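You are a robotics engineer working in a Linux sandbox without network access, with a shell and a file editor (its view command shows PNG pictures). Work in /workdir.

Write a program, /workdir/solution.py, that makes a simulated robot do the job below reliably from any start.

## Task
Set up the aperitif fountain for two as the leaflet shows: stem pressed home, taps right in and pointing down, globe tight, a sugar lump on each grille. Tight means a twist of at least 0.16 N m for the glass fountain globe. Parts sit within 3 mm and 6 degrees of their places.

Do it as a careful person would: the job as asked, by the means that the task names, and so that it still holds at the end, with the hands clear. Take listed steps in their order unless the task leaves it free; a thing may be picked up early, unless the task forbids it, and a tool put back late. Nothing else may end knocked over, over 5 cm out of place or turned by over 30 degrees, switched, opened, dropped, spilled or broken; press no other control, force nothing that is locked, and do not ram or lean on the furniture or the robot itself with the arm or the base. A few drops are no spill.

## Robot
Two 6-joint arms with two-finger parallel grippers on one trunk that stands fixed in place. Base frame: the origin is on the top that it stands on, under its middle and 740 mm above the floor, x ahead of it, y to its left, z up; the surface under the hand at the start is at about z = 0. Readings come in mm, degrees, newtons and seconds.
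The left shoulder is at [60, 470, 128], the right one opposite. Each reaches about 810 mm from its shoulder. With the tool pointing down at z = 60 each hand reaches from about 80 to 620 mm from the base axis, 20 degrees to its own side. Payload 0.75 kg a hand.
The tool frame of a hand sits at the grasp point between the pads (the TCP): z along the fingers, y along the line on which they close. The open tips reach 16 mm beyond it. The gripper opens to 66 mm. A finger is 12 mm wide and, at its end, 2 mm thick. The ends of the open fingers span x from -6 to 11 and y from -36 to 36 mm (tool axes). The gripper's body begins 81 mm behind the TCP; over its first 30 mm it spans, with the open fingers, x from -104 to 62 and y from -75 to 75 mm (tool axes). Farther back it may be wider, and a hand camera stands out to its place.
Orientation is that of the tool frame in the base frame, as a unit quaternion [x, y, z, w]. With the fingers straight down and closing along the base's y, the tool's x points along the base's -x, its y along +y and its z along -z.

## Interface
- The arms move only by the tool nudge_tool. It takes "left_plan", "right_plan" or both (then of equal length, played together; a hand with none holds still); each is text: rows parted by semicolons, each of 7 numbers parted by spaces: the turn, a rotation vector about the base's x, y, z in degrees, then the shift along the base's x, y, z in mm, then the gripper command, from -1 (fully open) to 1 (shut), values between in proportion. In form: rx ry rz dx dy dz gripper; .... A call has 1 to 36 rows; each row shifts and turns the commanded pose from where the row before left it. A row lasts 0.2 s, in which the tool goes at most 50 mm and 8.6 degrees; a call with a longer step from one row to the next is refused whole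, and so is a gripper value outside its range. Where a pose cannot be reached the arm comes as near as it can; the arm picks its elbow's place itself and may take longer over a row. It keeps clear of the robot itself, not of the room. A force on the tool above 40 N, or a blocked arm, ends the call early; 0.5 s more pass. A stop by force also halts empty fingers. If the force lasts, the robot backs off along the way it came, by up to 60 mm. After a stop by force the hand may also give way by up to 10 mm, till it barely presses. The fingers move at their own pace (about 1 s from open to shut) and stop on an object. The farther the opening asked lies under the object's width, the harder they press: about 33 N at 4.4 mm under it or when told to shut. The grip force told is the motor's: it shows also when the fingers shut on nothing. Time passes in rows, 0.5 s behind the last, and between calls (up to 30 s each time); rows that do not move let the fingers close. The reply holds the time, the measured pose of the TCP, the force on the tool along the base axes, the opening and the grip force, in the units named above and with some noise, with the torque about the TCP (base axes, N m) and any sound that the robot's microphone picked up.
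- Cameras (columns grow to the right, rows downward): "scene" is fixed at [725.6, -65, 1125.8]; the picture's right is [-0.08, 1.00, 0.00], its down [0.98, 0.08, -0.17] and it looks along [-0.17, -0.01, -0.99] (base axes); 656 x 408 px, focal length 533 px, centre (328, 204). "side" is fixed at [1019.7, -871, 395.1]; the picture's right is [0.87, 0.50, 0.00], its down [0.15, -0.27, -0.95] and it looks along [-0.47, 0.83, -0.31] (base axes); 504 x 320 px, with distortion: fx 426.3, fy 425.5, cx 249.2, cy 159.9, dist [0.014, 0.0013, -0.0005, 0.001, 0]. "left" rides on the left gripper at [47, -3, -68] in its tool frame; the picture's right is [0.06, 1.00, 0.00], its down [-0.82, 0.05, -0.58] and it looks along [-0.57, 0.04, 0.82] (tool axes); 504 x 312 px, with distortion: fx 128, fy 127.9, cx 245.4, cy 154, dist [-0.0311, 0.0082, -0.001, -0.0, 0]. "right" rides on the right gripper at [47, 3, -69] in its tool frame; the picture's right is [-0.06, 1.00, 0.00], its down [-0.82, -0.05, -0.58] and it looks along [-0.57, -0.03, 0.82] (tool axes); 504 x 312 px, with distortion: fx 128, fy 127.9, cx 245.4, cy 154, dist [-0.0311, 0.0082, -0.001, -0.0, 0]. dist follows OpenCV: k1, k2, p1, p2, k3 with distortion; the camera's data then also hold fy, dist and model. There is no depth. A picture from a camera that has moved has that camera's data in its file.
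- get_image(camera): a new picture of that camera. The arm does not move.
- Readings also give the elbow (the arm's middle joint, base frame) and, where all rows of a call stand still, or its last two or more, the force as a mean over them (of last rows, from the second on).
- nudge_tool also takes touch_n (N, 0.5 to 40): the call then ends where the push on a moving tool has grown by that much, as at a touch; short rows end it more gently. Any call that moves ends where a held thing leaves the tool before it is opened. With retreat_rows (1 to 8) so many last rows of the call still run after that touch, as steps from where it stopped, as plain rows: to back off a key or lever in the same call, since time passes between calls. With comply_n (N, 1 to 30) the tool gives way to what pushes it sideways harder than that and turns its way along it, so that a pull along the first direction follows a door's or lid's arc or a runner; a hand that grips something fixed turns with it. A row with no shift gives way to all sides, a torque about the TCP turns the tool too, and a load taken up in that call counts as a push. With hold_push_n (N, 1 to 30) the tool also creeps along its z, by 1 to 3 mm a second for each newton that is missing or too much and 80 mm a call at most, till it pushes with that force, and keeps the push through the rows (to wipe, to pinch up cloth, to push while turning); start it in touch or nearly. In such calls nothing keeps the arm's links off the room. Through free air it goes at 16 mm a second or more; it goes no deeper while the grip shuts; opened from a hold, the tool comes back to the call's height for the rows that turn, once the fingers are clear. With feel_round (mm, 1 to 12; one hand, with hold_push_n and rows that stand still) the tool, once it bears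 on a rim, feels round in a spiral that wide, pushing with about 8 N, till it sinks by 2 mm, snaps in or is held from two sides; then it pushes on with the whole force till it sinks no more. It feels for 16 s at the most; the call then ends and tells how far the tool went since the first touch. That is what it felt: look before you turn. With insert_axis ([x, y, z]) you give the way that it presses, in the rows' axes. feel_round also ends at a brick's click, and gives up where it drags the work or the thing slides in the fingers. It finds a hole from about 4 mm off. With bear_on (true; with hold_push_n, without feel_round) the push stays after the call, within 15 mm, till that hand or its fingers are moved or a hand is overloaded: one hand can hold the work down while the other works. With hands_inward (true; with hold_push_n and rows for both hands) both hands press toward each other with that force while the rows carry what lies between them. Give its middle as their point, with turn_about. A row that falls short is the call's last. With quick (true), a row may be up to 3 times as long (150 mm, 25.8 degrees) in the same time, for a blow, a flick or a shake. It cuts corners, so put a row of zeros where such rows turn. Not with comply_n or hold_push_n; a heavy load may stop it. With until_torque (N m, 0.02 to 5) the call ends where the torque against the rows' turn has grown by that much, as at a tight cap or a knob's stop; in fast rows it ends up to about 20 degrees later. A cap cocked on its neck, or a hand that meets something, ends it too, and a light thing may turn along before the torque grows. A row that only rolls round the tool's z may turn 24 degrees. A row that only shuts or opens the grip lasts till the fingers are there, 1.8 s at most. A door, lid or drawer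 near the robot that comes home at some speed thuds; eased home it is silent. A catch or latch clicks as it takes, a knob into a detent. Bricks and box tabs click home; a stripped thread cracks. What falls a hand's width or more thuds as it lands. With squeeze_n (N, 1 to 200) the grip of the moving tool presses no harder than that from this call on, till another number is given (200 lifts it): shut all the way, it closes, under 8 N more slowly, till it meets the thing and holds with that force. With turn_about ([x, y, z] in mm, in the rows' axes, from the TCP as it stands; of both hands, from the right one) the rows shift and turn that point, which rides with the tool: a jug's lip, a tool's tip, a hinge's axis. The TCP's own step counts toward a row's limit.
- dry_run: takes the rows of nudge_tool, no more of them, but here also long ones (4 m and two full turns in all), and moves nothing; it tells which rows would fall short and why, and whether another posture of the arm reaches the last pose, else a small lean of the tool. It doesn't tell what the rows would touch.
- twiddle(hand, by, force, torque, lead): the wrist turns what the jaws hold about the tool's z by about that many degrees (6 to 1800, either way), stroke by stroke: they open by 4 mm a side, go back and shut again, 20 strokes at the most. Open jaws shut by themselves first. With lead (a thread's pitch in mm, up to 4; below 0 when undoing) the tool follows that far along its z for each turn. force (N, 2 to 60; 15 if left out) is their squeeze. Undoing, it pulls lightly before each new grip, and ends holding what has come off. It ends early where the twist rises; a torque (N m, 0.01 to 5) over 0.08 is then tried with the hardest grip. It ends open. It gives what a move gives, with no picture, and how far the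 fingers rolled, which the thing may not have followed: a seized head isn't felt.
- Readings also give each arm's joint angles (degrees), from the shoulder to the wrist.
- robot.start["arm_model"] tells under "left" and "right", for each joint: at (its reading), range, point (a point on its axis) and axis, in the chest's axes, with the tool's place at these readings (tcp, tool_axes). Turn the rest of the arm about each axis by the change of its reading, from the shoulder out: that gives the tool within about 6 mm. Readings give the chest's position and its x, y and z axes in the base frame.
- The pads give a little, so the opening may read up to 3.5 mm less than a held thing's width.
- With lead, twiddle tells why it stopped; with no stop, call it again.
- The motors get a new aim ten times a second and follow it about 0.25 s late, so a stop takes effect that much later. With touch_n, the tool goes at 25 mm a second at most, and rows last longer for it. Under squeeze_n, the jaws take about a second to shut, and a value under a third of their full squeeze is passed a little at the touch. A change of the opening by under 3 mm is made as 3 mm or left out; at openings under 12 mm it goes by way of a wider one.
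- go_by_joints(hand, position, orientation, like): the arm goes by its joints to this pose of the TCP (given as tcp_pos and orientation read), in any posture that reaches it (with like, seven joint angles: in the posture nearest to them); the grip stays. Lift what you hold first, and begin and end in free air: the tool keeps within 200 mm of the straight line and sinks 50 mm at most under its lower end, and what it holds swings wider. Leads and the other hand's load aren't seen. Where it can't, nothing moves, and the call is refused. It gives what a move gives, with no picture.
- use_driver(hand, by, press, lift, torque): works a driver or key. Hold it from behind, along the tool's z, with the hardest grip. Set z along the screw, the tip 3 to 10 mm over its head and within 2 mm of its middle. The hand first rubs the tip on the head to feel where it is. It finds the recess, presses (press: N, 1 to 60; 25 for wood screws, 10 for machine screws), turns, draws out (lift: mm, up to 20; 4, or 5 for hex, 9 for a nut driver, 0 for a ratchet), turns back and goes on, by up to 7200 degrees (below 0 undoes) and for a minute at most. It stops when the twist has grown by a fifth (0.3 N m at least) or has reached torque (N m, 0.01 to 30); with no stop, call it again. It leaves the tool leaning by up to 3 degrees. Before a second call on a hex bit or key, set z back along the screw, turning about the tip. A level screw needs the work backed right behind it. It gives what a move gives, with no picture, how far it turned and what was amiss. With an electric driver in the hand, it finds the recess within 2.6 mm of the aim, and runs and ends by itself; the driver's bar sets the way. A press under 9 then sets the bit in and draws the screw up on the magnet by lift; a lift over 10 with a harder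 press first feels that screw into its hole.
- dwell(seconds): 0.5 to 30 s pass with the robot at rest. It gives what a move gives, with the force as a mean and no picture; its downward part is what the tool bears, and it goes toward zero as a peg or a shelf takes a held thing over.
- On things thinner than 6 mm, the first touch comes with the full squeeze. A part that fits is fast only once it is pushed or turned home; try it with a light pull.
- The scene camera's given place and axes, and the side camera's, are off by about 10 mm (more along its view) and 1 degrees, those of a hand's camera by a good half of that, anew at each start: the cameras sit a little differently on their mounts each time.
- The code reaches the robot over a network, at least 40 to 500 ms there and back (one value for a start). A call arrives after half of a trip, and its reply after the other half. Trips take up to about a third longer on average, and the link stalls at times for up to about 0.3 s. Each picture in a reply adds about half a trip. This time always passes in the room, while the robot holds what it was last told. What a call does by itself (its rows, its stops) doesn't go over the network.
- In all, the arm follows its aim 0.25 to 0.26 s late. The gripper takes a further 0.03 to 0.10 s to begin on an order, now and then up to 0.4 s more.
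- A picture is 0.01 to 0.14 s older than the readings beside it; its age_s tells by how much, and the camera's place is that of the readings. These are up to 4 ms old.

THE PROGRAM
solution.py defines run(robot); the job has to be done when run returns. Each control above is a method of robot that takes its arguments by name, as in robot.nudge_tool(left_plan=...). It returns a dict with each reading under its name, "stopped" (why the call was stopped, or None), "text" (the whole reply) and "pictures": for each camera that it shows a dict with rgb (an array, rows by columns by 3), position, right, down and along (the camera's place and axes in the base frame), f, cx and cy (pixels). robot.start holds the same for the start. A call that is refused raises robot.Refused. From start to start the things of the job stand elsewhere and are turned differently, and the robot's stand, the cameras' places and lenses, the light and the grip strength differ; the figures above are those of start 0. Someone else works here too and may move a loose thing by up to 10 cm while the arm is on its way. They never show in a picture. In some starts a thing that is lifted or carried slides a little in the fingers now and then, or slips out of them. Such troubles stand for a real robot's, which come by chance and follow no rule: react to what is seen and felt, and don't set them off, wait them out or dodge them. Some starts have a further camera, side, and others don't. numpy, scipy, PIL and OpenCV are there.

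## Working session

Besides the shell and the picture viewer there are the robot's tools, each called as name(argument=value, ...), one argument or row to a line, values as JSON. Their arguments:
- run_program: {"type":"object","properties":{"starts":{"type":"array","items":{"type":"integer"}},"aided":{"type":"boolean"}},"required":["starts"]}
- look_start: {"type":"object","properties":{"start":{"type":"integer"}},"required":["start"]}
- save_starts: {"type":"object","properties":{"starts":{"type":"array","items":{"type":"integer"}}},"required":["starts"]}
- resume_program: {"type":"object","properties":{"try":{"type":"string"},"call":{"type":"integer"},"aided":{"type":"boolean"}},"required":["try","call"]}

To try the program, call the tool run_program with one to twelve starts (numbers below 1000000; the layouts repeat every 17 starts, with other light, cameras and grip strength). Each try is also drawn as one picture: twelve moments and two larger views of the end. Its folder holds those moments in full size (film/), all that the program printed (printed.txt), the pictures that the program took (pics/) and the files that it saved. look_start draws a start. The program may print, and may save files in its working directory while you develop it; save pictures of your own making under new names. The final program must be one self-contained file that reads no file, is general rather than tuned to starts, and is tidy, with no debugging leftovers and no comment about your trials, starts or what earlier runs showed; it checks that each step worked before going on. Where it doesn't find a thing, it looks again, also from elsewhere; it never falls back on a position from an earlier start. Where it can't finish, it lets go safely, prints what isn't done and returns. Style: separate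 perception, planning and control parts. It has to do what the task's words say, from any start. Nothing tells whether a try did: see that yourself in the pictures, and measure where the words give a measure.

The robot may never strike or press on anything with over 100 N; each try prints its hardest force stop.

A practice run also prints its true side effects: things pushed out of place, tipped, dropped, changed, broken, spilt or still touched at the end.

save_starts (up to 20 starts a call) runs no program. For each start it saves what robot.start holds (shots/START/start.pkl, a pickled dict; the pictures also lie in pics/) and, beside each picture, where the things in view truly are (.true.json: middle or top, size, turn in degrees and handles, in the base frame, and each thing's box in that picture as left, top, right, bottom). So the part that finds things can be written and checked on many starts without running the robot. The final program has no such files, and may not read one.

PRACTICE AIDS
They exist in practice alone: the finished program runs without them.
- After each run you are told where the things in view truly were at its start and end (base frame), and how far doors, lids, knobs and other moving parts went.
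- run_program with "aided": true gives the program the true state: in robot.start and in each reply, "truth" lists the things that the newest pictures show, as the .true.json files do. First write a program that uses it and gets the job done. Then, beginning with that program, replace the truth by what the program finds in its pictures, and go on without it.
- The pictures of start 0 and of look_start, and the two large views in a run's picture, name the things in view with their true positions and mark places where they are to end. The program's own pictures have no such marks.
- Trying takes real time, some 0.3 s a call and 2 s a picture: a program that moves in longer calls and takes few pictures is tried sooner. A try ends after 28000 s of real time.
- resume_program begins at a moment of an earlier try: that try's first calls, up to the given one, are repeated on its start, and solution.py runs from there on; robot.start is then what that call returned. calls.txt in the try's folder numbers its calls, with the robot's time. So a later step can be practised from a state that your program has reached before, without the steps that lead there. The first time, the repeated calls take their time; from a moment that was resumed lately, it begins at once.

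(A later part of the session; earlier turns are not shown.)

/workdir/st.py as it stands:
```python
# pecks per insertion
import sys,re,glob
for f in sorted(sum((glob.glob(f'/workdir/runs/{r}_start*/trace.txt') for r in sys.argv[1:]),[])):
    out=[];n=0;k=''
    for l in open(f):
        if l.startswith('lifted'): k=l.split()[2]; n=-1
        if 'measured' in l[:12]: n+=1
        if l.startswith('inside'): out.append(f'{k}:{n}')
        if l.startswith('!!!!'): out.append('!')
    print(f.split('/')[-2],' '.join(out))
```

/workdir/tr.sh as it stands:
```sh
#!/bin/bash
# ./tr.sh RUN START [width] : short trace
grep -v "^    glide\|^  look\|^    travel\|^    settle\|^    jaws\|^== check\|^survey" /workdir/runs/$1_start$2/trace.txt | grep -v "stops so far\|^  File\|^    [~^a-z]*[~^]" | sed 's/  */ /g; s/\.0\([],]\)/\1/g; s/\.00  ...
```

run_program(
  starts=[102,103,104,105,106,107],
  aided=true,
)

```text
start 102: the program ran to its end; ended at 2351 s after 1109 calls; force stops 0; side effects: none; picture: runs/036_start102/film.png
truly, at the start (base frame, mm): marble fountain plinth middle [503.0, -35.0, 19.0], turned 3.0 degrees; aperitif glass middle [577.0, -513.0, 45.0], turned -8.0 degrees; sugar grille middle [628.0, -313.0, 16.0], turned 164.0 degrees; sugar lump middle [620.0, -410.0, 14.0], turned 123.0 degrees; brass fountain tap middle [546.0, -332.0, 28.0], turned -100.0 degrees; black tap key middle [440.0, -380.0, 23.0], turned -89.0 degrees; aperitif glass middle [520.0, 124.0, 49.0], turned 52.0 degrees; sugar grille middle [648.0, 263.0, 16.0], turned 133.0 degrees; sugar lump middle [616.0, 410.0, 10.0], turned 39.0 degrees; brass fountain tap middle [561.0, 256.0, 18.0], turned 51.0 degrees; black tap key middle [432.0, 319.0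, 23.0], turned 96.0 degrees; fountain stem middle [456.0, 272.0, 23.0], turned 65.0 degrees; glass fountain globe middle [331.0, -225.0, 43.0], turned -145.0 degrees; aperitif fountain leaflet middle [185.0, 53.0, 133.0], turned 85.0 degrees; striped t-shirt middle [326.0, -626.0, 31.0], its own corners (two of the hem, then the upper outer ends) [[292.0, -598.0, 2.0], [350.0, -609.0, 1.0], [412.0, -594.0, 1.0], [278.0, -663.0, 1.0]], the middle of its top edge [391.0, -645.0, 19.0], 20% lying open; board with fountain stem middle [519.0, 253.0, 15.0], turned 88.0 degrees
truly, at the end (base frame, mm): marble fountain plinth middle [445.0, -58.0, 19.0], turned -26.0 degrees; aperitif glass middle [507.0, -90.0, 61.0], turned 178.0 degrees; sugar grille middle [507.0, -90.0, 103.0], turned -144.0 degrees; sugar lump middle [508.0, -89.0, 110.0], turned 153.0 degrees; brass fountain tap middle [483.0, -76.0, 159.0], turned -25.0 degrees; black tap key middle [508.0, -88.0, 176.0], turned 155.0 degrees; aperitif glass middle [382.0, -28.0, 61.0], turned 25.0 degrees; sugar grille middle [382.0, -28.0, 103.0], turned 86.0 degrees; sugar lump middle [382.0, -26.0, 110.0], turned -26.0 degrees; brass fountain tap middle [407.0, -41.0, 159.0], turned 155.0 degrees; black tap key middle [381.0, -29.0, 176.0], turned -25.0 degrees; fountain stem middle [445.0, -58.0, 104.0], turned -26.0 degrees; glass fountain globe middle [443.0, -58.0, 228.0], turned 147.0 degrees; striped t-shirt middle [326.0, -626.0, 31.0], its own corners (two of the hem, then the upper outer ends) [[292.0, -598.0, 2.0], [350.0, -609.0, 1.0], [412.0, -594.0, 1.0], [278.0, -663.0, 1.0]], the middle of its top edge [391.0, -645.0, 19.0], 20% lying open; board with fountain globe middle [519.0, -335.0,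 15.0], turned 80.0 degrees; board with fountain stem middle [519.0, 253.0, 15.0], turned 88.0 degrees
Trouble: a thing slipped out of the fingers.
The fountain is set up.

start 103: the program ran to its end; ended at 2043 s after 1017 calls; force stops 0; side effects: none; picture: runs/036_start103/film.png
truly, at the start (base frame, mm): marble fountain plinth middle [471.0, -81.0, 19.0], turned -163.0 degrees; aperitif glass middle [643.0, -234.0, 49.0], turned 56.0 degrees; sugar grille middle [654.0, -476.0, 16.0], turned 126.0 degrees; sugar lump middle [573.0, -494.0, 14.0], turned 40.0 degrees; brass fountain tap middle [545.0, -421.0, 18.0], turned -175.0 degrees; black tap key middle [409.0, -442.0, 23.0], turned -176.0 degrees; aperitif glass middle [662.0, 139.0, 46.0], turned -93.0 degrees; sugar grille middle [595.0, 298.0, 16.0], turned 170.0 degrees; sugar lump middle [633.0, 357.0, 14.0], turned -133.0 degrees; brass fountain tap middle [524.0, 248.0, 18.0], turned 93.0 degrees; black tap key middle [587.0, 366.0, 23.0], turned -85.0 degrees; fountain stem middle [402.0, 153.0, 20.0], turned -179.0 degrees; glass fountain globe middle [468.0, -272.0, 60.0], turned 168.0 degrees; aperitif fountain leaflet middle [184.0, -23.0, 133.0], turned 96.0 degrees; board with fountain stem middle [524.0, 253.0, 15.0], turned 82.0 degrees; board with fountain globe middle [526.0, -360.0, 15.0], turned 91.0 degrees
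truly, at the end (base frame, mm): marble fountain plinth middle [450.0, -60.0, 19.0], turned 153.0 degrees; aperitif glass middle [512.0, -92.0, 61.0], turned 81.0 degrees; sugar grille middle [513.0, -92.0, 103.0], turned -68.0 degrees; sugar lump middle [512.0, -91.0, 110.0], turned 154.0 degrees; brass fountain tap middle [488.0, -78.0, 159.0], turned -25.0 degrees; black tap key middle [514.0, -90.0, 176.0], turned -25.0 degrees; aperitif glass middle [387.0, -29.0, 61.0], turned 148.0 degrees; sugar grille middle [387.0, -28.0, 103.0], turned -128.0 degrees; sugar lump middle [387.0, -29.0, 110.0], turned 153.0 degrees; brass fountain tap middle [411.0, -42.0, 159.0], turned 155.0 degrees; black tap key middle [385.0, -31.0, 176.0], turned -28.0 degrees; fountain stem middle [450.0, -60.0, 104.0], turned -25.0 degrees; glass fountain globe middle [449.0, -61.0, 228.0], turned -94.0 degrees; striped t-shirt middle [326.0, -626.0, 31.0], its own corners (two of the hem, then the upper outer ends) [[292.0, -598.0, 2.0], [350.0, -609.0, 1.0], [412.0, -594.0, 1.0], [278.0, -663.0, 1.0]], the middle of its top edge [391.0, -645.0, 19.0], 20% lying open; board with fountain globe middle [526.0, -360.0, 15.0], turned 91.0 degrees; board with fountain stem middle [524.0, 253.0, 15.0], turned 82.0 degrees
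The fountain is set up.

start 104: the program ran to its end; ended at 1106 s after 552 calls; force stops 0; side effects: none; picture: runs/036_start104/film.png
truly, at the start (base frame, mm): marble fountain plinth middle [533.0, -24.0, 19.0], turned -144.0 degrees; aperitif glass middle [542.0, -211.0, 49.0], turned 144.0 degrees; sugar grille middle [641.0, -307.0, 16.0], turned -99.0 degrees; sugar lump middle [580.0, -426.0, 14.0], turned 151.0 degrees; brass fountain tap middle [558.0, -352.0, 18.0], turned 135.0 degrees; black tap key middle [493.0, -433.0, 23.0], turned -171.0 degrees; aperitif glass middle [604.0, 467.0, 46.0], turned -137.0 degrees; sugar grille middle [605.0, 276.0, 16.0], turned 3.0 degrees; sugar lump middle [607.0, 390.0, 14.0], turned 90.0 degrees; brass fountain tap middle [462.0, 368.0, 18.0], turned -58.0 degrees; black tap key middle [660.0, 359.0, 15.0], turned 16.0 degrees; fountain stem middle [361.0, 328.0, 19.0], turned -93.0 degrees; glass fountain globe middle [412.0, -268.0, 60.0], turned 82.0 degrees; striped t-shirt middle [326.0, -576.0, 31.0], its own corners (two of the hem, then the upper outer ends) [[292.0, -548.0, 2.0], [350.0, -559.0, 1.0], [412.0, -544.0, 1.0], [278.0, -613.0, 1.0]], the middle of its top edge [391.0, -595.0, 19.0], 20% lying open; aperitif fountain leaflet middle [167.0, -105.0, 133.0], turned 88.0 degrees; board with fountain stem middle [512.0, 305.0, 15.0], turned 90.0 degrees
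truly, at the end (base frame, mm): marble fountain plinth middle [495.0, -2.0, 19.0], turned -116.0 degrees; aperitif glass middle [465.0, -64.0, 61.0], turned 76.0 degrees; sugar grille middle [464.0, -64.0, 103.0], turned -64.0 degrees; sugar lump middle [464.0, -64.0, 110.0], turned -116.0 degrees; brass fountain tap middle [476.0, -40.0, 159.0], turned -116.0 degrees; black tap key middle [464.0, -66.0, 176.0], turned 64.0 degrees; aperitif glass middle [525.0, 61.0, 61.0], turned -150.0 degrees; sugar grille middle [524.0, 61.0, 103.0], turned -108.0 degrees; sugar lump middle [525.0, 60.0, 110.0], turned 64.0 degrees; brass fountain tap middle [514.0, 36.0, 159.0], turned 63.0 degrees; black tap key middle [688.0, 339.0, 15.0], turned -1.0 degrees; fountain stem middle [495.0, -2.0, 104.0], turned 64.0 degrees; glass fountain globe middle [412.0, -268.0, 60.0], turned 82.0 degrees; board with fountain stem middle [512.0, 305.0, 15.0], turned 90.0 degrees; striped t-shirt middle [326.0, -576.0, 31.0], its own corners (two of the hem, then the upper outer ends) [[292.0, -548.0, 2.0], [350.0, -559.0, 1.0], [412.0, -544.0, 1.0], [278.0, -613.0, 1.0]], the middle of its top edge [391.0, -595.0, 19.0], 20% lying open; board with fountain globe middle [537.0, -311.0, 15.0], turned 90.0 degrees
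Trouble: the fingers did not get hold of the key as planned.
Trouble: the key is not where it was.
Trouble: the fingers did not get hold of the key as planned.
Trouble: the fingers did not get hold of the key as planned.
Trouble: the fingers did not get hold of the key as planned.

start 105: the program ran to its end; ended at 2008 s after 895 calls; force stops 0; side effects: none; picture: runs/036_start105/film.png
truly, at the start (base frame, mm): marble fountain plinth middle [447.0, 36.0, 19.0], turned -12.0 degrees; aperitif glass middle [512.0, -185.0, 49.0], turned 60.0 degrees; sugar grille middle [639.0, -171.0, 16.0], turned 79.0 degrees; sugar lump middle [595.0, -369.0, 14.0], turned 131.0 degrees; brass fountain tap middle [537.0, -297.0, 28.0], turned -90.0 degrees; black tap key middle [516.0, -478.0, 8.0], turned -10.0 degrees; aperitif glass middle [493.0, 183.0, 49.0], turned 4.0 degrees; sugar grille middle [618.0, 289.0, 16.0], turned 176.0 degrees; sugar lump middle [589.0, 454.0, 11.0], turned 140.0 degrees; brass fountain tap middle [484.0, 411.0, 18.0], turned -60.0 degrees; black tap key middle [577.0, 334.0, 16.0], turned 103.0 degrees; fountain stem middle [404.0, 315.0, 20.0], turned 100.0 degrees; glass fountain globe middle [391.0, -180.0, 60.0], turned 124.0 degrees; aperitif fountain leaflet middle [193.0, -32.0, 133.0], turned 91.0 degrees; board with fountain globe middle [512.0, -305.0, 15.0], turned 90.0 degrees; board with fountain stem middle [514.0, 305.0, 15.0], turned 87.0 degrees
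truly, at the end (base frame, mm): marble fountain plinth middle [428.0, 57.0, 19.0], turned 17.0 degrees; aperitif glass middle [360.0, 37.0, 61.0], turned 13.0 degrees; sugar grille middle [361.0, 37.0, 103.0], turned 48.0 degrees; sugar lump middle [361.0, 37.0, 110.0], turned -163.0 degrees; brass fountain tap middle [388.0, 46.0, 159.0], turned -165.0 degrees; black tap key middle [360.0, 38.0, 176.0], turned -163.0 degrees; aperitif glass middle [494.0, 78.0, 61.0], turned 30.0 degrees; sugar grille middle [494.0, 78.0, 103.0], turned 59.0 degrees; sugar lump middle [495.0, 78.0, 110.0], turned 17.0 degrees; brass fountain tap middle [468.0, 70.0, 159.0], turned 18.0 degrees; black tap key middle [496.0, 78.0, 176.0], turned 18.0 degrees; fountain stem middle [428.0, 57.0, 104.0], turned 17.0 degrees; glass fountain globe middle [427.0, 58.0, 228.0], turned 135.0 degrees; striped t-shirt middle [326.0, -576.0, 31.0], its own corners (two of the hem, then the upper outer ends) [[292.0, -548.0, 2.0], [350.0, -559.0, 1.0], [412.0, -544.0, 1.0], [278.0, -613.0, 1.0]], the middle of its top edge [390.0, -595.0, 19.0], 20% lying open; board with fountain globe middle [511.0, -305.0, 15.0], turned 90.0 degrees; board with fountain stem middle [514.0, 305.0, 15.0], turned 87.0 degrees
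The fountain is set up.

start 106: the program ran to its end; ended at 2006 s after 1015 calls; force stops 0; side effects: none; picture: runs/036_start106/film.png
truly, at the start (base frame, mm): marble fountain plinth middle [491.0, -7.0, 19.0], turned 20.0 degrees; aperitif glass middle [517.0, -180.0, 49.0], turned -59.0 degrees; sugar grille middle [625.0, -291.0, 16.0], turned 61.0 degrees; sugar lump middle [642.0, -360.0, 14.0], turned 40.0 degrees; brass fountain tap middle [508.0, -281.0, 18.0], turned -109.0 degrees; black tap key middle [383.0, -359.0, 23.0], turned -83.0 degrees; aperitif glass middle [545.0, 195.0, 49.0], turned -132.0 degrees; sugar grille middle [657.0, 278.0, 16.0], turned 90.0 degrees; sugar lump middle [635.0, 421.0, 14.0], turned -34.0 degrees; brass fountain tap middle [510.0, 326.0, 24.0], turned 168.0 degrees; black tap key middle [472.0, 402.0, 23.0], turned 79.0 degrees; fountain stem middle [411.0, 326.0, 19.0], turned -109.0 degrees; glass fountain globe middle [272.0, -266.0, 46.0], turned -100.0 degrees; aperitif fountain leaflet middle [165.0, 37.0, 133.0], turned 90.0 degrees; board with fountain globe middle [513.0, -293.0, 15.0], turned 88.0 degrees; board with fountain stem middle [524.0, 300.0, 15.0], turned 89.0 degrees
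truly, at the end (base frame, mm): marble fountain plinth middle [471.0, 13.0, 19.0], turned 47.0 degrees; aperitif glass middle [424.0, -38.0, 61.0], turned -43.0 degrees; sugar grille middle [424.0, -37.0, 103.0], turned 20.0 degrees; sugar lump middle [424.0, -38.0, 110.0], turned 47.0 degrees; brass fountain tap middle [443.0, -18.0, 159.0], turned -132.0 degrees; black tap key middle [518.0, 65.0, 176.0], turned -137.0 degrees; aperitif glass middle [518.0, 65.0, 61.0], turned 125.0 degrees; sugar grille middle [518.0, 64.0, 103.0], turned -11.0 degrees; sugar lump middle [518.0, 65.0, 110.0], turned -132.0 degrees; brass fountain tap middle [499.0, 44.0, 159.0], turned 47.0 degrees; black tap key middle [424.0, -40.0, 176.0], turned -131.0 degrees; fountain stem middle [471.0, 13.0, 104.0], turned 48.0 degrees; glass fountain globe middle [469.0, 13.0, 228.0], turned -163.0 degrees; striped t-shirt middle [326.0, -577.0, 31.0], its own corners (two of the hem, then the upper outer ends) [[292.0, -548.0, 2.0], [350.0, -559.0, 1.0], [412.0, -544.0, 1.0], [278.0, -613.0, 1.0]], the middle of its top edge [390.0, -596.0, 18.0], 20% lying open; board with fountain globe middle [513.0, -293.0, 15.0], turned 88.0 degrees; board with fountain stem middle [524.0, 300.0, 15.0], turned 89.0 degrees
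Trouble: the left hand finds no way.
The fountain is set up.

start 107: the program ran to its end; ended at 2467 s after 1133 calls; force stops 0; side effects: none; picture: runs/036_start107/film.png
truly, at the start (base frame, mm): marble fountain plinth middle [534.0, 84.0, 19.0], turned 15.0 degrees; aperitif glass middle [356.0, -52.0, 45.0], turned 99.0 degrees; sugar grille middle [643.0, -242.0, 16.0], turned 15.0 degrees; sugar lump middle [596.0, -334.0, 14.0], turned -88.0 degrees; brass fountain tap middle [486.0, -288.0, 18.0], turned -45.0 degrees; black tap key middle [483.0, -144.0, 23.0], turned -129.0 degrees; aperitif glass middle [610.0, 265.0, 49.0], turned -18.0 degrees; sugar grille middle [655.0, 358.0, 14.0], turned -77.0 degrees; sugar lump middle [586.0, 424.0, 14.0], turned -42.0 degrees; brass fountain tap middle [518.0, 377.0, 18.0], turned -112.0 degrees; black tap key middle [396.0, 252.0, 15.0], turned -7.0 degrees; fountain stem middle [374.0, 320.0, 19.0], turned -123.0 degrees; glass fountain globe middle [278.0, -172.0, 44.0], turned 52.0 degrees; aperitif fountain leaflet middle [178.0, 139.0, 133.0], turned 89.0 degrees; board with fountain globe middle [514.0, -199.0, 15.0], turned 92.0 degrees; board with fountain stem middle [512.0, 405.0, 15.0], turned 90.0 degrees
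truly, at the end (base frame, mm): marble fountain plinth middle [412.0, 113.0, 19.0], turned 29.0 degrees; aperitif glass middle [350.0, 79.0, 61.0], turned 10.0 degrees; sugar grille middle [350.0, 79.0, 103.0], turned 38.0 degrees; sugar lump middle [350.0, 80.0, 110.0], turned -151.0 degrees; brass fountain tap middle [374.0, 93.0, 159.0], turned -152.0 degrees; black tap key middle [349.0, 80.0, 176.0], turned 25.0 degrees; aperitif glass middle [472.0, 147.0, 61.0], turned -47.0 degrees; sugar grille middle [473.0, 147.0, 103.0], turned -165.0 degrees; sugar lump middle [473.0, 147.0, 110.0], turned -151.0 degrees; brass fountain tap middle [448.0, 133.0, 159.0], turned 29.0 degrees; black tap key middle [473.0, 147.0, 176.0], turned 29.0 degrees; fountain stem middle [412.0, 113.0, 104.0], turned 29.0 degrees; glass fountain globe middle [410.0, 112.0, 228.0], turned -156.0 degrees; striped t-shirt middle [326.0, -476.0, 31.0], its own corners (two of the hem, then the upper outer ends) [[292.0, -448.0, 2.0], [350.0, -459.0, 1.0], [412.0, -444.0, 1.0], [278.0, -513.0, 1.0]], the middle of its top edge [390.0, -495.0, 19.0], 20% lying open; board with fountain stem middle [512.0, 405.0, 15.0], turned 90.0 degrees; aperitif fountain leaflet middle [178.0, 139.0, 133.0], turned 89.0 degrees
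Trouble: the right hand cannot reach that far.
Trouble: the globe has turned in the fingers.
Trouble: the right hand cannot reach that far.
The fountain is set up.
```

```bash
cd /workdir; tail -12 /tmp/mem.log; ./tr.sh 036 104 200 | tail -50
```

```text
05:32:57
Mem:            3984         553        3199          13         497        3431
  RSS %CPU CMD
17296  0.4 /process_api --firecracker-init --addr 0.0.0.0:2024 --max-ws-buffer-size 32768 --block-lo
05:34:57
Mem:            3984         373        2034          13        1847        3611
  RSS %CPU CMD
15484  0.4 /process_api --firecracker-init --addr 0.0.0.0:2024 --max-ws-buffer-size 32768 --block-lo
 5152  0.0 bash /dev/fd/3
lifted 446 key [ 0.3 0.3 0.9 0. -0.7 0.8] 0.55 [494, -434, 66] -171 1 est [ 489.78 -431.8 63.25] 8.99 0.30
 measured 452 [464, -65, 206] 63 1 est [458.69 -63.27 206.69] -116.13 1.33
 measured 456 [464, -64, 196] 63 2 est [458.33 -62.91 196.97] -115.32 1.12
 pressed 463 left -3.95 push 1.50 
 # 473 ['heard: snap']
 pressed 473 left 3.08 push 10 snap
home 473 [ 2.68 0.03 -1.92 -0.24 0.14 0.04] True
inside 473 [ 2.68 0.03 -1.92 -0.24 0.14 0.04]
CONFIRM 481 key True [ 0.8 0.5 -0.3 -0.1 0. 0. ] [464, -66, 176] 64 2 plinth [495, -2, 19] -116.00
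choose key left cost 11.61 width 8 tilt 32.56 xup 0.49
!!!! Trouble: the fingers did not get hold of the key as planned.
 slow fit_lying 7s
 fit 498 key True 0.57 n o t r u t h
choose key left cost 11.90 width 8 tilt 32.56 xup 0.49
!!!! Trouble: the key is not where it was.
 fit 509 key True 0.51 n o t r u t h
choose key left cost 42.19 width 8 tilt 51.83 xup -0.79
!!!! Trouble: the fingers did not get hold of the key as planned.
 fit 526 key True 0.56 n o t r u t h
choose key left cost 13.63 width 8 tilt 32.56 xup 0.49
!!!! Trouble: the fingers did not get hold of the key as planned.
 fit 544 key True 0.51 [687, 340, 15] -2 180 est [682.71 342.63 15.85] -3.53 177.88
choose key left cost 15.08 width 8 tilt 32.56 xup 0.49
!!!! Trouble: the fingers did not get hold of the key as planned.
Traceback (most recent call last):
<run_path>.Trouble: the fingers did not get hold of the key as planned

During handling of the above exception, another exception occurred:

Traceback (most recent call last):
RuntimeError: dev stop
```

```bash
cd /workdir && python3 st.py 036; for s in 102 103 105 106 107; do echo == $s; grep -n "!!!!\|END\|REVIEW" runs/036_start$s/trace.txt | sed 's/  */ /g' | cut -c1-420; done
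```

```text
036_start102 stem:1 glass:1 glass:1 grille:3 grille:3 lump:2 lump:3 tap:4 ! tap:2 tap:2 key:2 key:2 globe:2 !
036_start103 stem:1 glass:3 glass:3 grille:5 grille:5 grille:2 lump:2 lump:3 tap:3 tap:2 key:2 key:2 globe:2 !
036_start104 stem:2 glass:1 glass:1 grille:2 grille:3 lump:5 lump:2 tap:2 tap:2 key:1 ! ! ! ! !
036_start105 stem:1 glass:1 glass:1 grille:4 grille:2 lump:3 lump:2 tap:2 tap:2 key:2 key:2 globe:2 !
036_start106 stem:1 glass:1 glass:1 grille:3 grille:4 lump:3 lump:2 tap:3 tap:2 key:2 key:2 globe:2 ! !
036_start107 stem:1 glass:1 glass:1 grille:3 grille:2 lump:4 lump:3 tap:2 tap:2 key:2 key:9 ! ! ! globe:2 !
== 102
493:!!!! Trouble: a thing slipped out of the fingers.
817:REVIEW 715 stem[-0.3 0.1 0.3 0. 0.1 0.5] glass[-0.5 -0.8 0.5 1.2 0.1 -0.3] glass[ 0.5 -1.3 1.1 0.8 -0.3 -0. ] grille[-0. -0.8 0.1 -1.2 0.4 2.2] grille[-0.4 -0.6 0.6 0.8 1.7 -2.4] lump[ 0.4 0.6 0.1 -0.3 -0.5 -0.8] lump[-0.2 1. -0.2 -0.8 -0.3 -0. ] tap[ 0.6 -0.2 0.9 0.3 2.2 0.8] tap[ 0.5 -0.2 0.6 0.2 2.3 1.5] key[ 0.5 -0.5 1.1 -1.5 -1.6 -0.5] key[-0.2 0.2 0.1 -0.1 0.2 2.5]
973:REVIEW 1009 stem[-0.1 0.2 0.4 0.2 0.1 0.5] glass[-0.2 -0.7 0.9 0.9 0. -0.4] glass[ 0.6 -0.5 1.3 1.3 -0.5 -0. ] grille[ 0. -0.7 0. -0.8 0.8 1.9] grille[ 0.7 -0.6 0.9 1.1 -0.2 -2.9] lump[ 0.7 0.5 0.1 -0.7 -0.6 -0.1] lump[-0.5 0.9 0.3 -0.2 -0.6 0.2] tap[ 0.4 -0.2 0.8 0.3 2.1 0.7] tap[ 0.6 -0.1 0.5 0.6 2.2 1.3] key[ 0.5 -0.3 0.7 -1. -1.7 -0.4] key[-0. 0.3 0.7 -0. -0. 8.2] globe[-0.2 -0.1 0.3 -0.2 -0.1 0.2]
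1071:REVIEW 1106 stem[-0. 0.1 0.4 0.2 0. 0.4] glass[ 0. 0.7 1.6 2.2 -0.7 -0.4] glass[ 1. -1. 2.1 1.6 -0.7 -0.7] grille[-0.8 -0.7 0.5 -0.8 2. 2.1] grille[ 0.5 -1.3 0.2 1.2 0.8 -2. ] lump[ 0.3 0.5 0.3 0.2 -0.3 -0.8] lump[-0.2 0.7 0.1 -0.8 -0.3 0.1] tap[ 0.4 -0.2 0.8 0.2 2.1 0.8] tap[ 0.4 -0.2 0.4 0.3 2. 1.3] key[ 0.6 -0.5 0.6 -0.9 -1.5 -0.1] key[-0.6 0.4 0.4 -0. 0.2 -2.2] globe[-0.2 -0.1 0.5 -0.1 0. -0.5]
1074:!!!! The fountain is set up.
1075:END [] calls 1109 real 1810 cpu 260
== 103
853:REVIEW 720 stem[-0. 0.1 -0. 0.1 -0.1 0.9] glass[-1. 2.1 -0.1 0. 0.8 -0.4] glass[-0.4 0.1 1.2 -0.9 0.1 -0.4] grille[ 1. 0.4 0.4 0.5 -2. 1.3] grille[-0.8 -0. 0.1 -0.2 -0.6 -3.2] lump[-0.6 0.4 -0.4 1.3 0.3 -0.3] lump[-0.6 -1.4 -0.4 -0. -0. 1.4] tap[ 0.6 0.2 0.7 -1. 2.3 1.1] tap[1. 0.1 0.2 0.2 2. 0.8] key[-0.5 0.5 0.7 -0.1 0.4 -2.7] key[ 0.6 -1.3 0.9 -2.1 -0.8 3.3]
1009:REVIEW 1014 stem[ 0.2 -0.2 0.2 -0.1 -0. 1. ] glass[-0.8 1.8 0.2 1.1 0.8 -0.7] glass[-0.4 -0.9 1.7 -1.3 0.6 -1. ] grille[ 1.1 0.5 0.5 0.8 -1.5 1.9] grille[-0.5 -0.8 0.5 -1. -0.5 -2.1] lump[-0.3 0.5 -0.1 1.8 0.7 -0.1] lump[-0.1 -1.3 -0.2 0.2 -0.2 1.4] tap[ 0.3 0.4 0.9 -0.4 2.4 1.1] tap[0.8 0.1 0.2 0.3 1.9 0.9] key[-0.3 0.4 0.5 0.8 -0.2 -3.9] key[ 0.7 -1.4 0.7 -1.3 -0.5 2.3] globe[-0.2 -0.1 0.4 0.1 -0.2 -0.2]
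1012:!!!! The fountain is set up.
1013:END [] calls 1017 real 1660 cpu 232
== 105
692:REVIEW 593 stem[ 0.1 -0. 0.2 0.2 -0. -0.2] glass[ 0.2 0.2 0.7 0.4 -1. -0.5] glass[-0.5 -0.2 1.4 -0.6 -0.7 0.3] grille[-1.4 0. -0.1 0.4 1.2 1.9] grille[-0.1 -0.8 0.7 -1.4 0.1 -4.8] lump[ 0.2 -0.1 -0.2 -1.1 -0.2 -0.1] lump[-0.1 -0.2 0.2 -0.3 0.8 -0.4] tap[ 0.5 0. 0.9 -0.7 2.6 0.6] tap[ 0.5 -0.5 0.5 -0. 1.9 -0.6] key[ 0.2 -0.4 0.7 -0.7 -0.1 1. ] key[-0.2 -0. 0.2 0.5 -0.6 0.2]
850:REVIEW 891 stem[-0.3 0.2 0.2 0.2 0. -0.2] glass[-0. 0.2 0.9 -0.1 -1.3 0.2] glass[-0.1 1.2 1.9 0.2 -1.1 0.3] grille[-1.3 0.2 0.2 0. 0.4 1.4] grille[-0.8 -0.2 0.5 -0.4 0.5 -5.2] lump[-0.2 0.4 -0. 0.4 0.4 -1.1] lump[-0.2 -0. -0. -0.4 0.7 -0.1] tap[ 0.7 0.2 0.9 -0.5 2.4 0.5] tap[ 0.3 -0.5 0.5 -0.1 2. -0.6] key[ 0.1 -0.3 0.6 -1.1 0.1 0.8] key[ 0.2 0.4 0.2 0.9 -0.8 0.7] globe[ 0.1 -0. 0.4 0. -0. 0.1]
853:!!!! The fountain is set up.
854:END [] calls 895 real 1537 cpu 179
== 106
674:REVIEW 592 stem[-0.2 0. 0.3 0.3 -0.1 0.9] glass[-0.5 -0.6 0.4 0.1 1.1 0.3] glass[ 1.1 0.4 1.1 -0.3 0.1 -0.8] grille[ 0.3 -1.6 0.7 -0.9 -0.6 -1.9] grille[ 0.6 -0.2 0.7 -0.2 -0.3 1. ] lump[ 0.2 0.1 0.4 0. -0. 0.1] lump[ 0.3 -0.5 0.1 0.4 0.2 0.8] tap[ 0.3 -0.4 0.3 -0.4 2. -0.9] tap[ 0.9 0.2 0.6 0.6 2.2 -0.8] key[ 0.4 0.1 0.1 -0.3 0. 0.4] key[ 0.5 0.8 0.7 0.7 -0.9 -4. ]
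758:!!!! Trouble: the left hand finds no way.
910:REVIEW 1012 stem[-0.2 0.1 0.5 0.4 0. 0.9] glass[-0.3 -0.7 0.3 0.3 0.6 0.2] glass[ 0.4 0.2 1.6 -0.2 0.2 -1.1] grille[-0. -1.5 0.7 -0.4 -0.1 -0.2] grille[ 0.9 -0.1 0.8 0.2 -0.5 1.9] lump[ 0.3 -0.5 0.4 -1.2 -0.3 0.2] lump[ 0.4 -0.6 0.2 0.4 0.2 1. ] tap[ 0. 0. -0. -0.5 1.5 -1.3] tap[ 0.5 0.1 0.5 0.2 2.2 -0.7] key[ 0.4 0.4 0.5 -0.9 0.3 1.5] key[ 0.8 0.8 0. 2.1 -1.1 -3.5] globe[-0.1 0.1 0.6 -0.2 0. 0.7]
913:!!!! The fountain is set up.
914:END [] calls 1015 real 1674 cpu 207
== 107
823:REVIEW 707 stem[-0.2 -0.1 0.1 0.1 -0. -0.1] glass[ 0. 0.6 0.8 0.4 -0.8 -0.2] glass[ 0.1 -0.6 1.1 -0.3 -0.6 1.7] grille[-0.3 0.5 0.2 1.4 0.7 -2.7] grille[-0.5 -0.2 0.4 0.5 -1.2 -0.2] lump[-0. -0.3 -0.1 -1.4 0.2 -0.2] lump[-0.2 0. -0.3 -0.9 0.6 0.7] tap[ 0.2 -0.1 0.4 0.4 2.1 0.3] tap[ 0.6 0.1 0.1 -0.5 1.8 -0.3] key[ 0. 0.1 0.3 0.7 -0.8 0.2] key[ 0.2 0.7 0.8 0.7 -0.3 -3.9]
877:!!!! Trouble: the right hand cannot reach that far.
913:!!!! Trouble: the globe has turned in the fingers.
963:!!!! Trouble: the right hand cannot reach that far.
1132:REVIEW 1130 stem[ 0.1 -0.4 0. -0. -0.1 -0.1] glass[ 0.4 0.4 0.7 0.2 -1.1 0.1] glass[ 0.3 -1. 1. 0.5 -0.9 0.5] grille[-0.3 -0.2 0.4 -0.1 0.6 -2.4] grille[-0.1 -0.4 0.3 0.8 -1.3 -0.2] lump[ 0.1 0.1 -0.1 -1.7 0.6 1. ] lump[-0.1 -0.2 -0.3 -0.5 0.7 1. ] tap[ 0.3 -0.1 0.4 0.2 2. 0.3] tap[ 0.5 0.1 0.2 -0.4 1.7 -0.4] key[-0.2 0.8 0.6 0.4 -0.1 0.1] key[-0.2 0. 0.2 0.1 1. -3.3] globe[-0.2 -0.1 0.5 -0. 0.1 0.3]
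1135:!!!! The fountain is set up.
1136:END [] calls 1133 real 1897 cpu 263
```

```bash
cd /workdir && awk '/CONFIRM 481/{f=1} f' runs/036_start104/trace.txt | sed 's/  */ /g' | cut -c1-220 | head -90
```

```text
CONFIRM 481 key True [ 0.8 0.5 -0.3 -0.1 0. 0. ] [464.0, -66.0, 176.0] 64.00 2 plinth [495.0, -2.0, 19.0] -116.00
== checkpoint 481 next
choose key left cost 11.61 width 8.00 tilt 32.56 xup 0.49
 travel 482 r q [ -0. -20. 101. 0. 89. -0.] miss 
 travel 483 l q [ -6. 45. 73. 70. 54. -112.] miss [ 1.5 0. 0.2 0. -0.1 0.3]
 look 484 left board:0.61 board:0.68 plinth:0.45 stem:0.27 key:0.49 (1.3s)
 glide 485 l miss [ 1. -0.3 0.8 -0.2 0. 0.3] push 0.00 F [-4.6 -0.2 1.6] T [ 0.03 -0.01 0.05] gap 22.90 sur [ 0.13 0.49 -0.09 -0.04 -0.05 -0.01]
 look 486 left board:0.45 board:0.74 plinth:0.45 stem:0.29 key:0.51 (1.1s)
 settle 486 l 1.1 [ 0.5 0.7 0.7 -0.1 0.1 0.5]
 glide 487 l miss [ 0.7 0.6 0.4 -0.1 0.1 0.2] push 0.00 F [-3.1 -0.5 0.2] T [-0.02 0.01 -0.02] gap 22.90 sur [ 0.14 0.5 -0.07 -0.12 -0.1 -0.1 ]
 settle 487 l 1.0 [ 0.7 0.6 0.4 -0.1 0.1 0.2]
 jaws 488 (0, 200) gap 14.60 grip 32.50
 jaws 489 (np.float64(23.0),) gap 23.60 grip 0.00
 glide 490 l miss [-0.2 -0.5 -1. -0.3 0.1 0. ] push 0.00 F [ 5.7 0. -1.6] T [ 0.02 -0.02 0.11] gap 23.60 sur [-0.09 -1.41 0.27 -0.53 0.05 0.14]
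!!!! Trouble: the fingers did not get hold of the key as planned.
== checkpoint 490 recover
 travel 493 l q [ 0. -20. 100. -0. 90. -0.] miss 
 look 494 scene board:0.78 board:0.82 plinth:0.64 grille:0.62 grille:0.48 stem:0.61 globe:0.70 tap:0.76 tap:0.66 (1.2s)
== checkpoint 494 next
 travel 495 l q [ 7. 45. 53. 9. 65. 123.] miss 
 look 496 left board:0.49 (0.9s)
 travel 497 l q [ 29. 41. 86. -85. 51. 147.] miss 
 look 498 left board:0.71 (1.1s)
 slow fit_lying 7s
 fit 498 key True 0.57 n o t r u t h
choose key left cost 11.90 width 8.00 tilt 32.56 xup 0.49
 travel 500 l q [ -6. 45. 74. 70. 53. -105.] miss [-1. 0.1 -1.1 -0.3 0.3 0.1]
 look 501 left board:0.55 board:0.70 plinth:0.46 grille:0.40 stem:0.32 tap:0.56 key:0.30 (1.0s)
!!!! Trouble: the key is not where it was.
== checkpoint 501 recover
 travel 504 l q [ 0. -20. 100. -0. 90. -0.] miss 
 look 505 scene board:0.78 board:0.81 plinth:0.63 grille:0.60 grille:0.49 stem:0.59 globe:0.71 tap:0.76 tap:0.68 (1.3s)
== checkpoint 505 next
 travel 506 l q [ 14. 44. 55. -4. 63. -137.] miss 
 look 507 left board:0.89 board:0.40 (1.1s)
 travel 508 l q [ -9. 46. 75. 80. 58. -115.] miss 
 look 509 left board:0.45 board:0.73 plinth:0.43 grille:0.39 stem:0.31 tap:0.46 tap:0.01 (1.3s)
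 fit 509 key True 0.51 n o t r u t h
choose key left cost 42.19 width 8.00 tilt 51.83 xup -0.79
 travel 510 l q [ 27. 43. 73. -59. 51. 95.] miss [-1.5 0.8 -2.4 0.4 0.2 0.2]
 look 511 left board:0.86 key:0.49 (1.0s)
 glide 512 l miss [ 0.1 0.1 0.8 0.2 0.1 -0.2] push 0.00 F [-4.2 1.6 0. ] T [-0.03 -0.03 -0.1 ] gap 23.60 sur [-0.12 0.5 -0.11 -0.03 -0.21 0.04]
 look 513 left board:0.81 key:0.48 (1.0s)
 settle 513 l 1.0 [-0.7 -0.6 1.3 -0.3 -0.5 1.7]
 glide 514 l miss [ 1.4 0.7 1.3 0.3 -0.2 -0.1] push 0.00 F [ 1.7 -0.8 -0.7] T [0.06 0.04 0.13] gap 23.60 sur [-0.11 0.43 0.07 0.32 -0.21 -0.07]
 settle 515 l 0.2 [ 0.1 0. 0.2 0. -0.1 0.4]
 jaws 516 (0, 200) gap 14.40 grip 33.30
 jaws 517 (np.float64(23.0),) gap 23.40 grip 0.10
 glide 518 l miss [ 0.3 0.7 -0.7 -0. -0.1 0.1] push 0.00 F [ 4.6 -2.7 -1.8] T [-0.08 0. -0.04] gap 23.40 sur [ 0.16 -1.26 0.23 0.41 0.16 -0.31]
!!!! Trouble: the fingers did not get hold of the key as planned.
== checkpoint 518 recover
 travel 521 l q [ 0. -20. 100. -0. 90. 0.] miss 
 look 522 scene board:0.78 board:0.82 plinth:0.62 grille:0.61 grille:0.49 stem:0.60 globe:0.71 tap:0.76 tap:0.69 (1.0s)
== checkpoint 522 next
 travel 523 l q [ 7. 45. 53. 9. 65. 124.] miss 
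 look 524 left board:0.47 (0.8s)
 travel 525 l q [ 29. 41. 86. -85. 51. 147.] miss 
 look 526 left board:0.72 (0.9s)
 fit 526 key True 0.56 n o t r u t h
choose key left cost 13.63 width 8.00 tilt 32.56 xup 0.49
 travel 528 l q [ -7. 46. 71. 70. 56. -104.] miss [ 0. 1.3 0.6 -0.1 0. 0.3]
 look 529 left board:0.59 board:0.69 plinth:0.44 grille:0.39 stem:0.31 tap:0.34 key:0.45 (1.3s)
 glide 530 l miss [ 0.3 1.1 -0.4 -0.3 0.2 0.4] push 0.00 F [-1.7 -0.2 -0.2] T [ 0.02 -0.02 0.03] gap 23.40 sur [ 0.18 0.49 -0.27 -0.07 -0.02 0.02]
 look 531 left board:0.54 board:0.77 plinth:0.43 grille:0.46 stem:0.27 tap:0.29 key:0.51 (1.2s)
 settle 532 l 0.7 [-0.3 0.8 0.9 0.5 -0. 0.9]
 glide 533 l miss [-0.8 -0.1 0. -0.3 0.2 0.2] push 0.00 F [-1.4 0.9 0.5] T [ 0. 0.03 -0.04] gap 23.40 sur [ 0.14 0.6 -0.43 -0.02 0.16 0.05]
 settle 533 l 0.9 [-0.8 -0.1 0. -0.3 0.2 0.2]
 jaws 534 (0, 200) gap 14.60 grip 32.60
 jaws 535 (np.float64(23.0),) gap 22.70 grip 0.10
 glide 536 l miss [-0. -0.9 -2.5 -0.3 0.4 0.1] push 0.00 F [ 7.5 -0.1 -2.8] T [ 0.01 -0.06 0.11] gap 22.70 sur [-0.19 -1.62 0.54 -0.04 0.24 -0.45]
!!!! Trouble: the fingers did not get hold of the key as planned.
== checkpoint 536 recover
 travel 539 l q [ -0. -20. 100. -0. 90. -0.] miss 
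 look 540 scene board:0.78 board:0.82 plinth:0.63 grille:0.61 grille:0.49 stem:0.60 globe:0.72 tap:0.76 tap:0.67 (1.2s)
== checkpoint 540 next
 travel 541 l q [ 14. 44. 55. -4. 63. -136.] miss 
 look 542 left board:0.87 board:0.42 (0.9s)
 travel 543 l q [ -8. 46. 75. 80. 58. -115.] miss 
 look 544 left board:0.51 board:0.75 plinth:0.43 grille:0.39 stem:0.31 tap:0.41 tap:0.02 (1.4s)
 fit 544 key True 0.51 [687.0, 340.0, 15.0] -2.00 180 est [682.71 342.63 15.85] -3.53 177.88
choose key left cost 15.08 width 8.00 tilt 32.56 xup 0.49
 travel 545 l q [ -7. 47. 70. 70. 58. -110.] miss [ 0.7 1.2 -1.3 0. -0. 0.1]
 look 546 left board:0.48 board:0.69 plinth:0.43 grille:0.39 stem:0.30 key:0.49 (0.8s)
 glide 547 l miss [ 0.5 -0.8 0.2 0. -0.1 -0.1] push 0.00 F [0. 0.1 0.3] T [-0.01 0.04 -0.11] gap 22.70 sur [ 0.1 0.44 0.02 0.12 -0.18 -0.18]
 look 548 left board:0.50 board:0.75 plinth:0.48 stem:0.22 key:0.52 (1.0s)
 settle 548 l 0.7 [ 0.7 0.1 0.4 -0.1 0.2 -0.5]
 glide 549 l miss [ 0.4 0.1 -0. -0.1 0.1 0.2] push 0.00 F [ 0.1 -0.5 0.1] T [-0.04 0. -0.03] gap 22.70 sur [ 0.12 0.43 -0.04 0.1 -0.15 -0.01]
 settle 549 l 0.5 [ 0.4 0.1 -0. -0.1 0.1 0.2]
 jaws 550 (0, 200) gap 14.60 grip 33.30
 jaws 551 (np.float64(23.0),) gap 22.70 grip 0.10
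```

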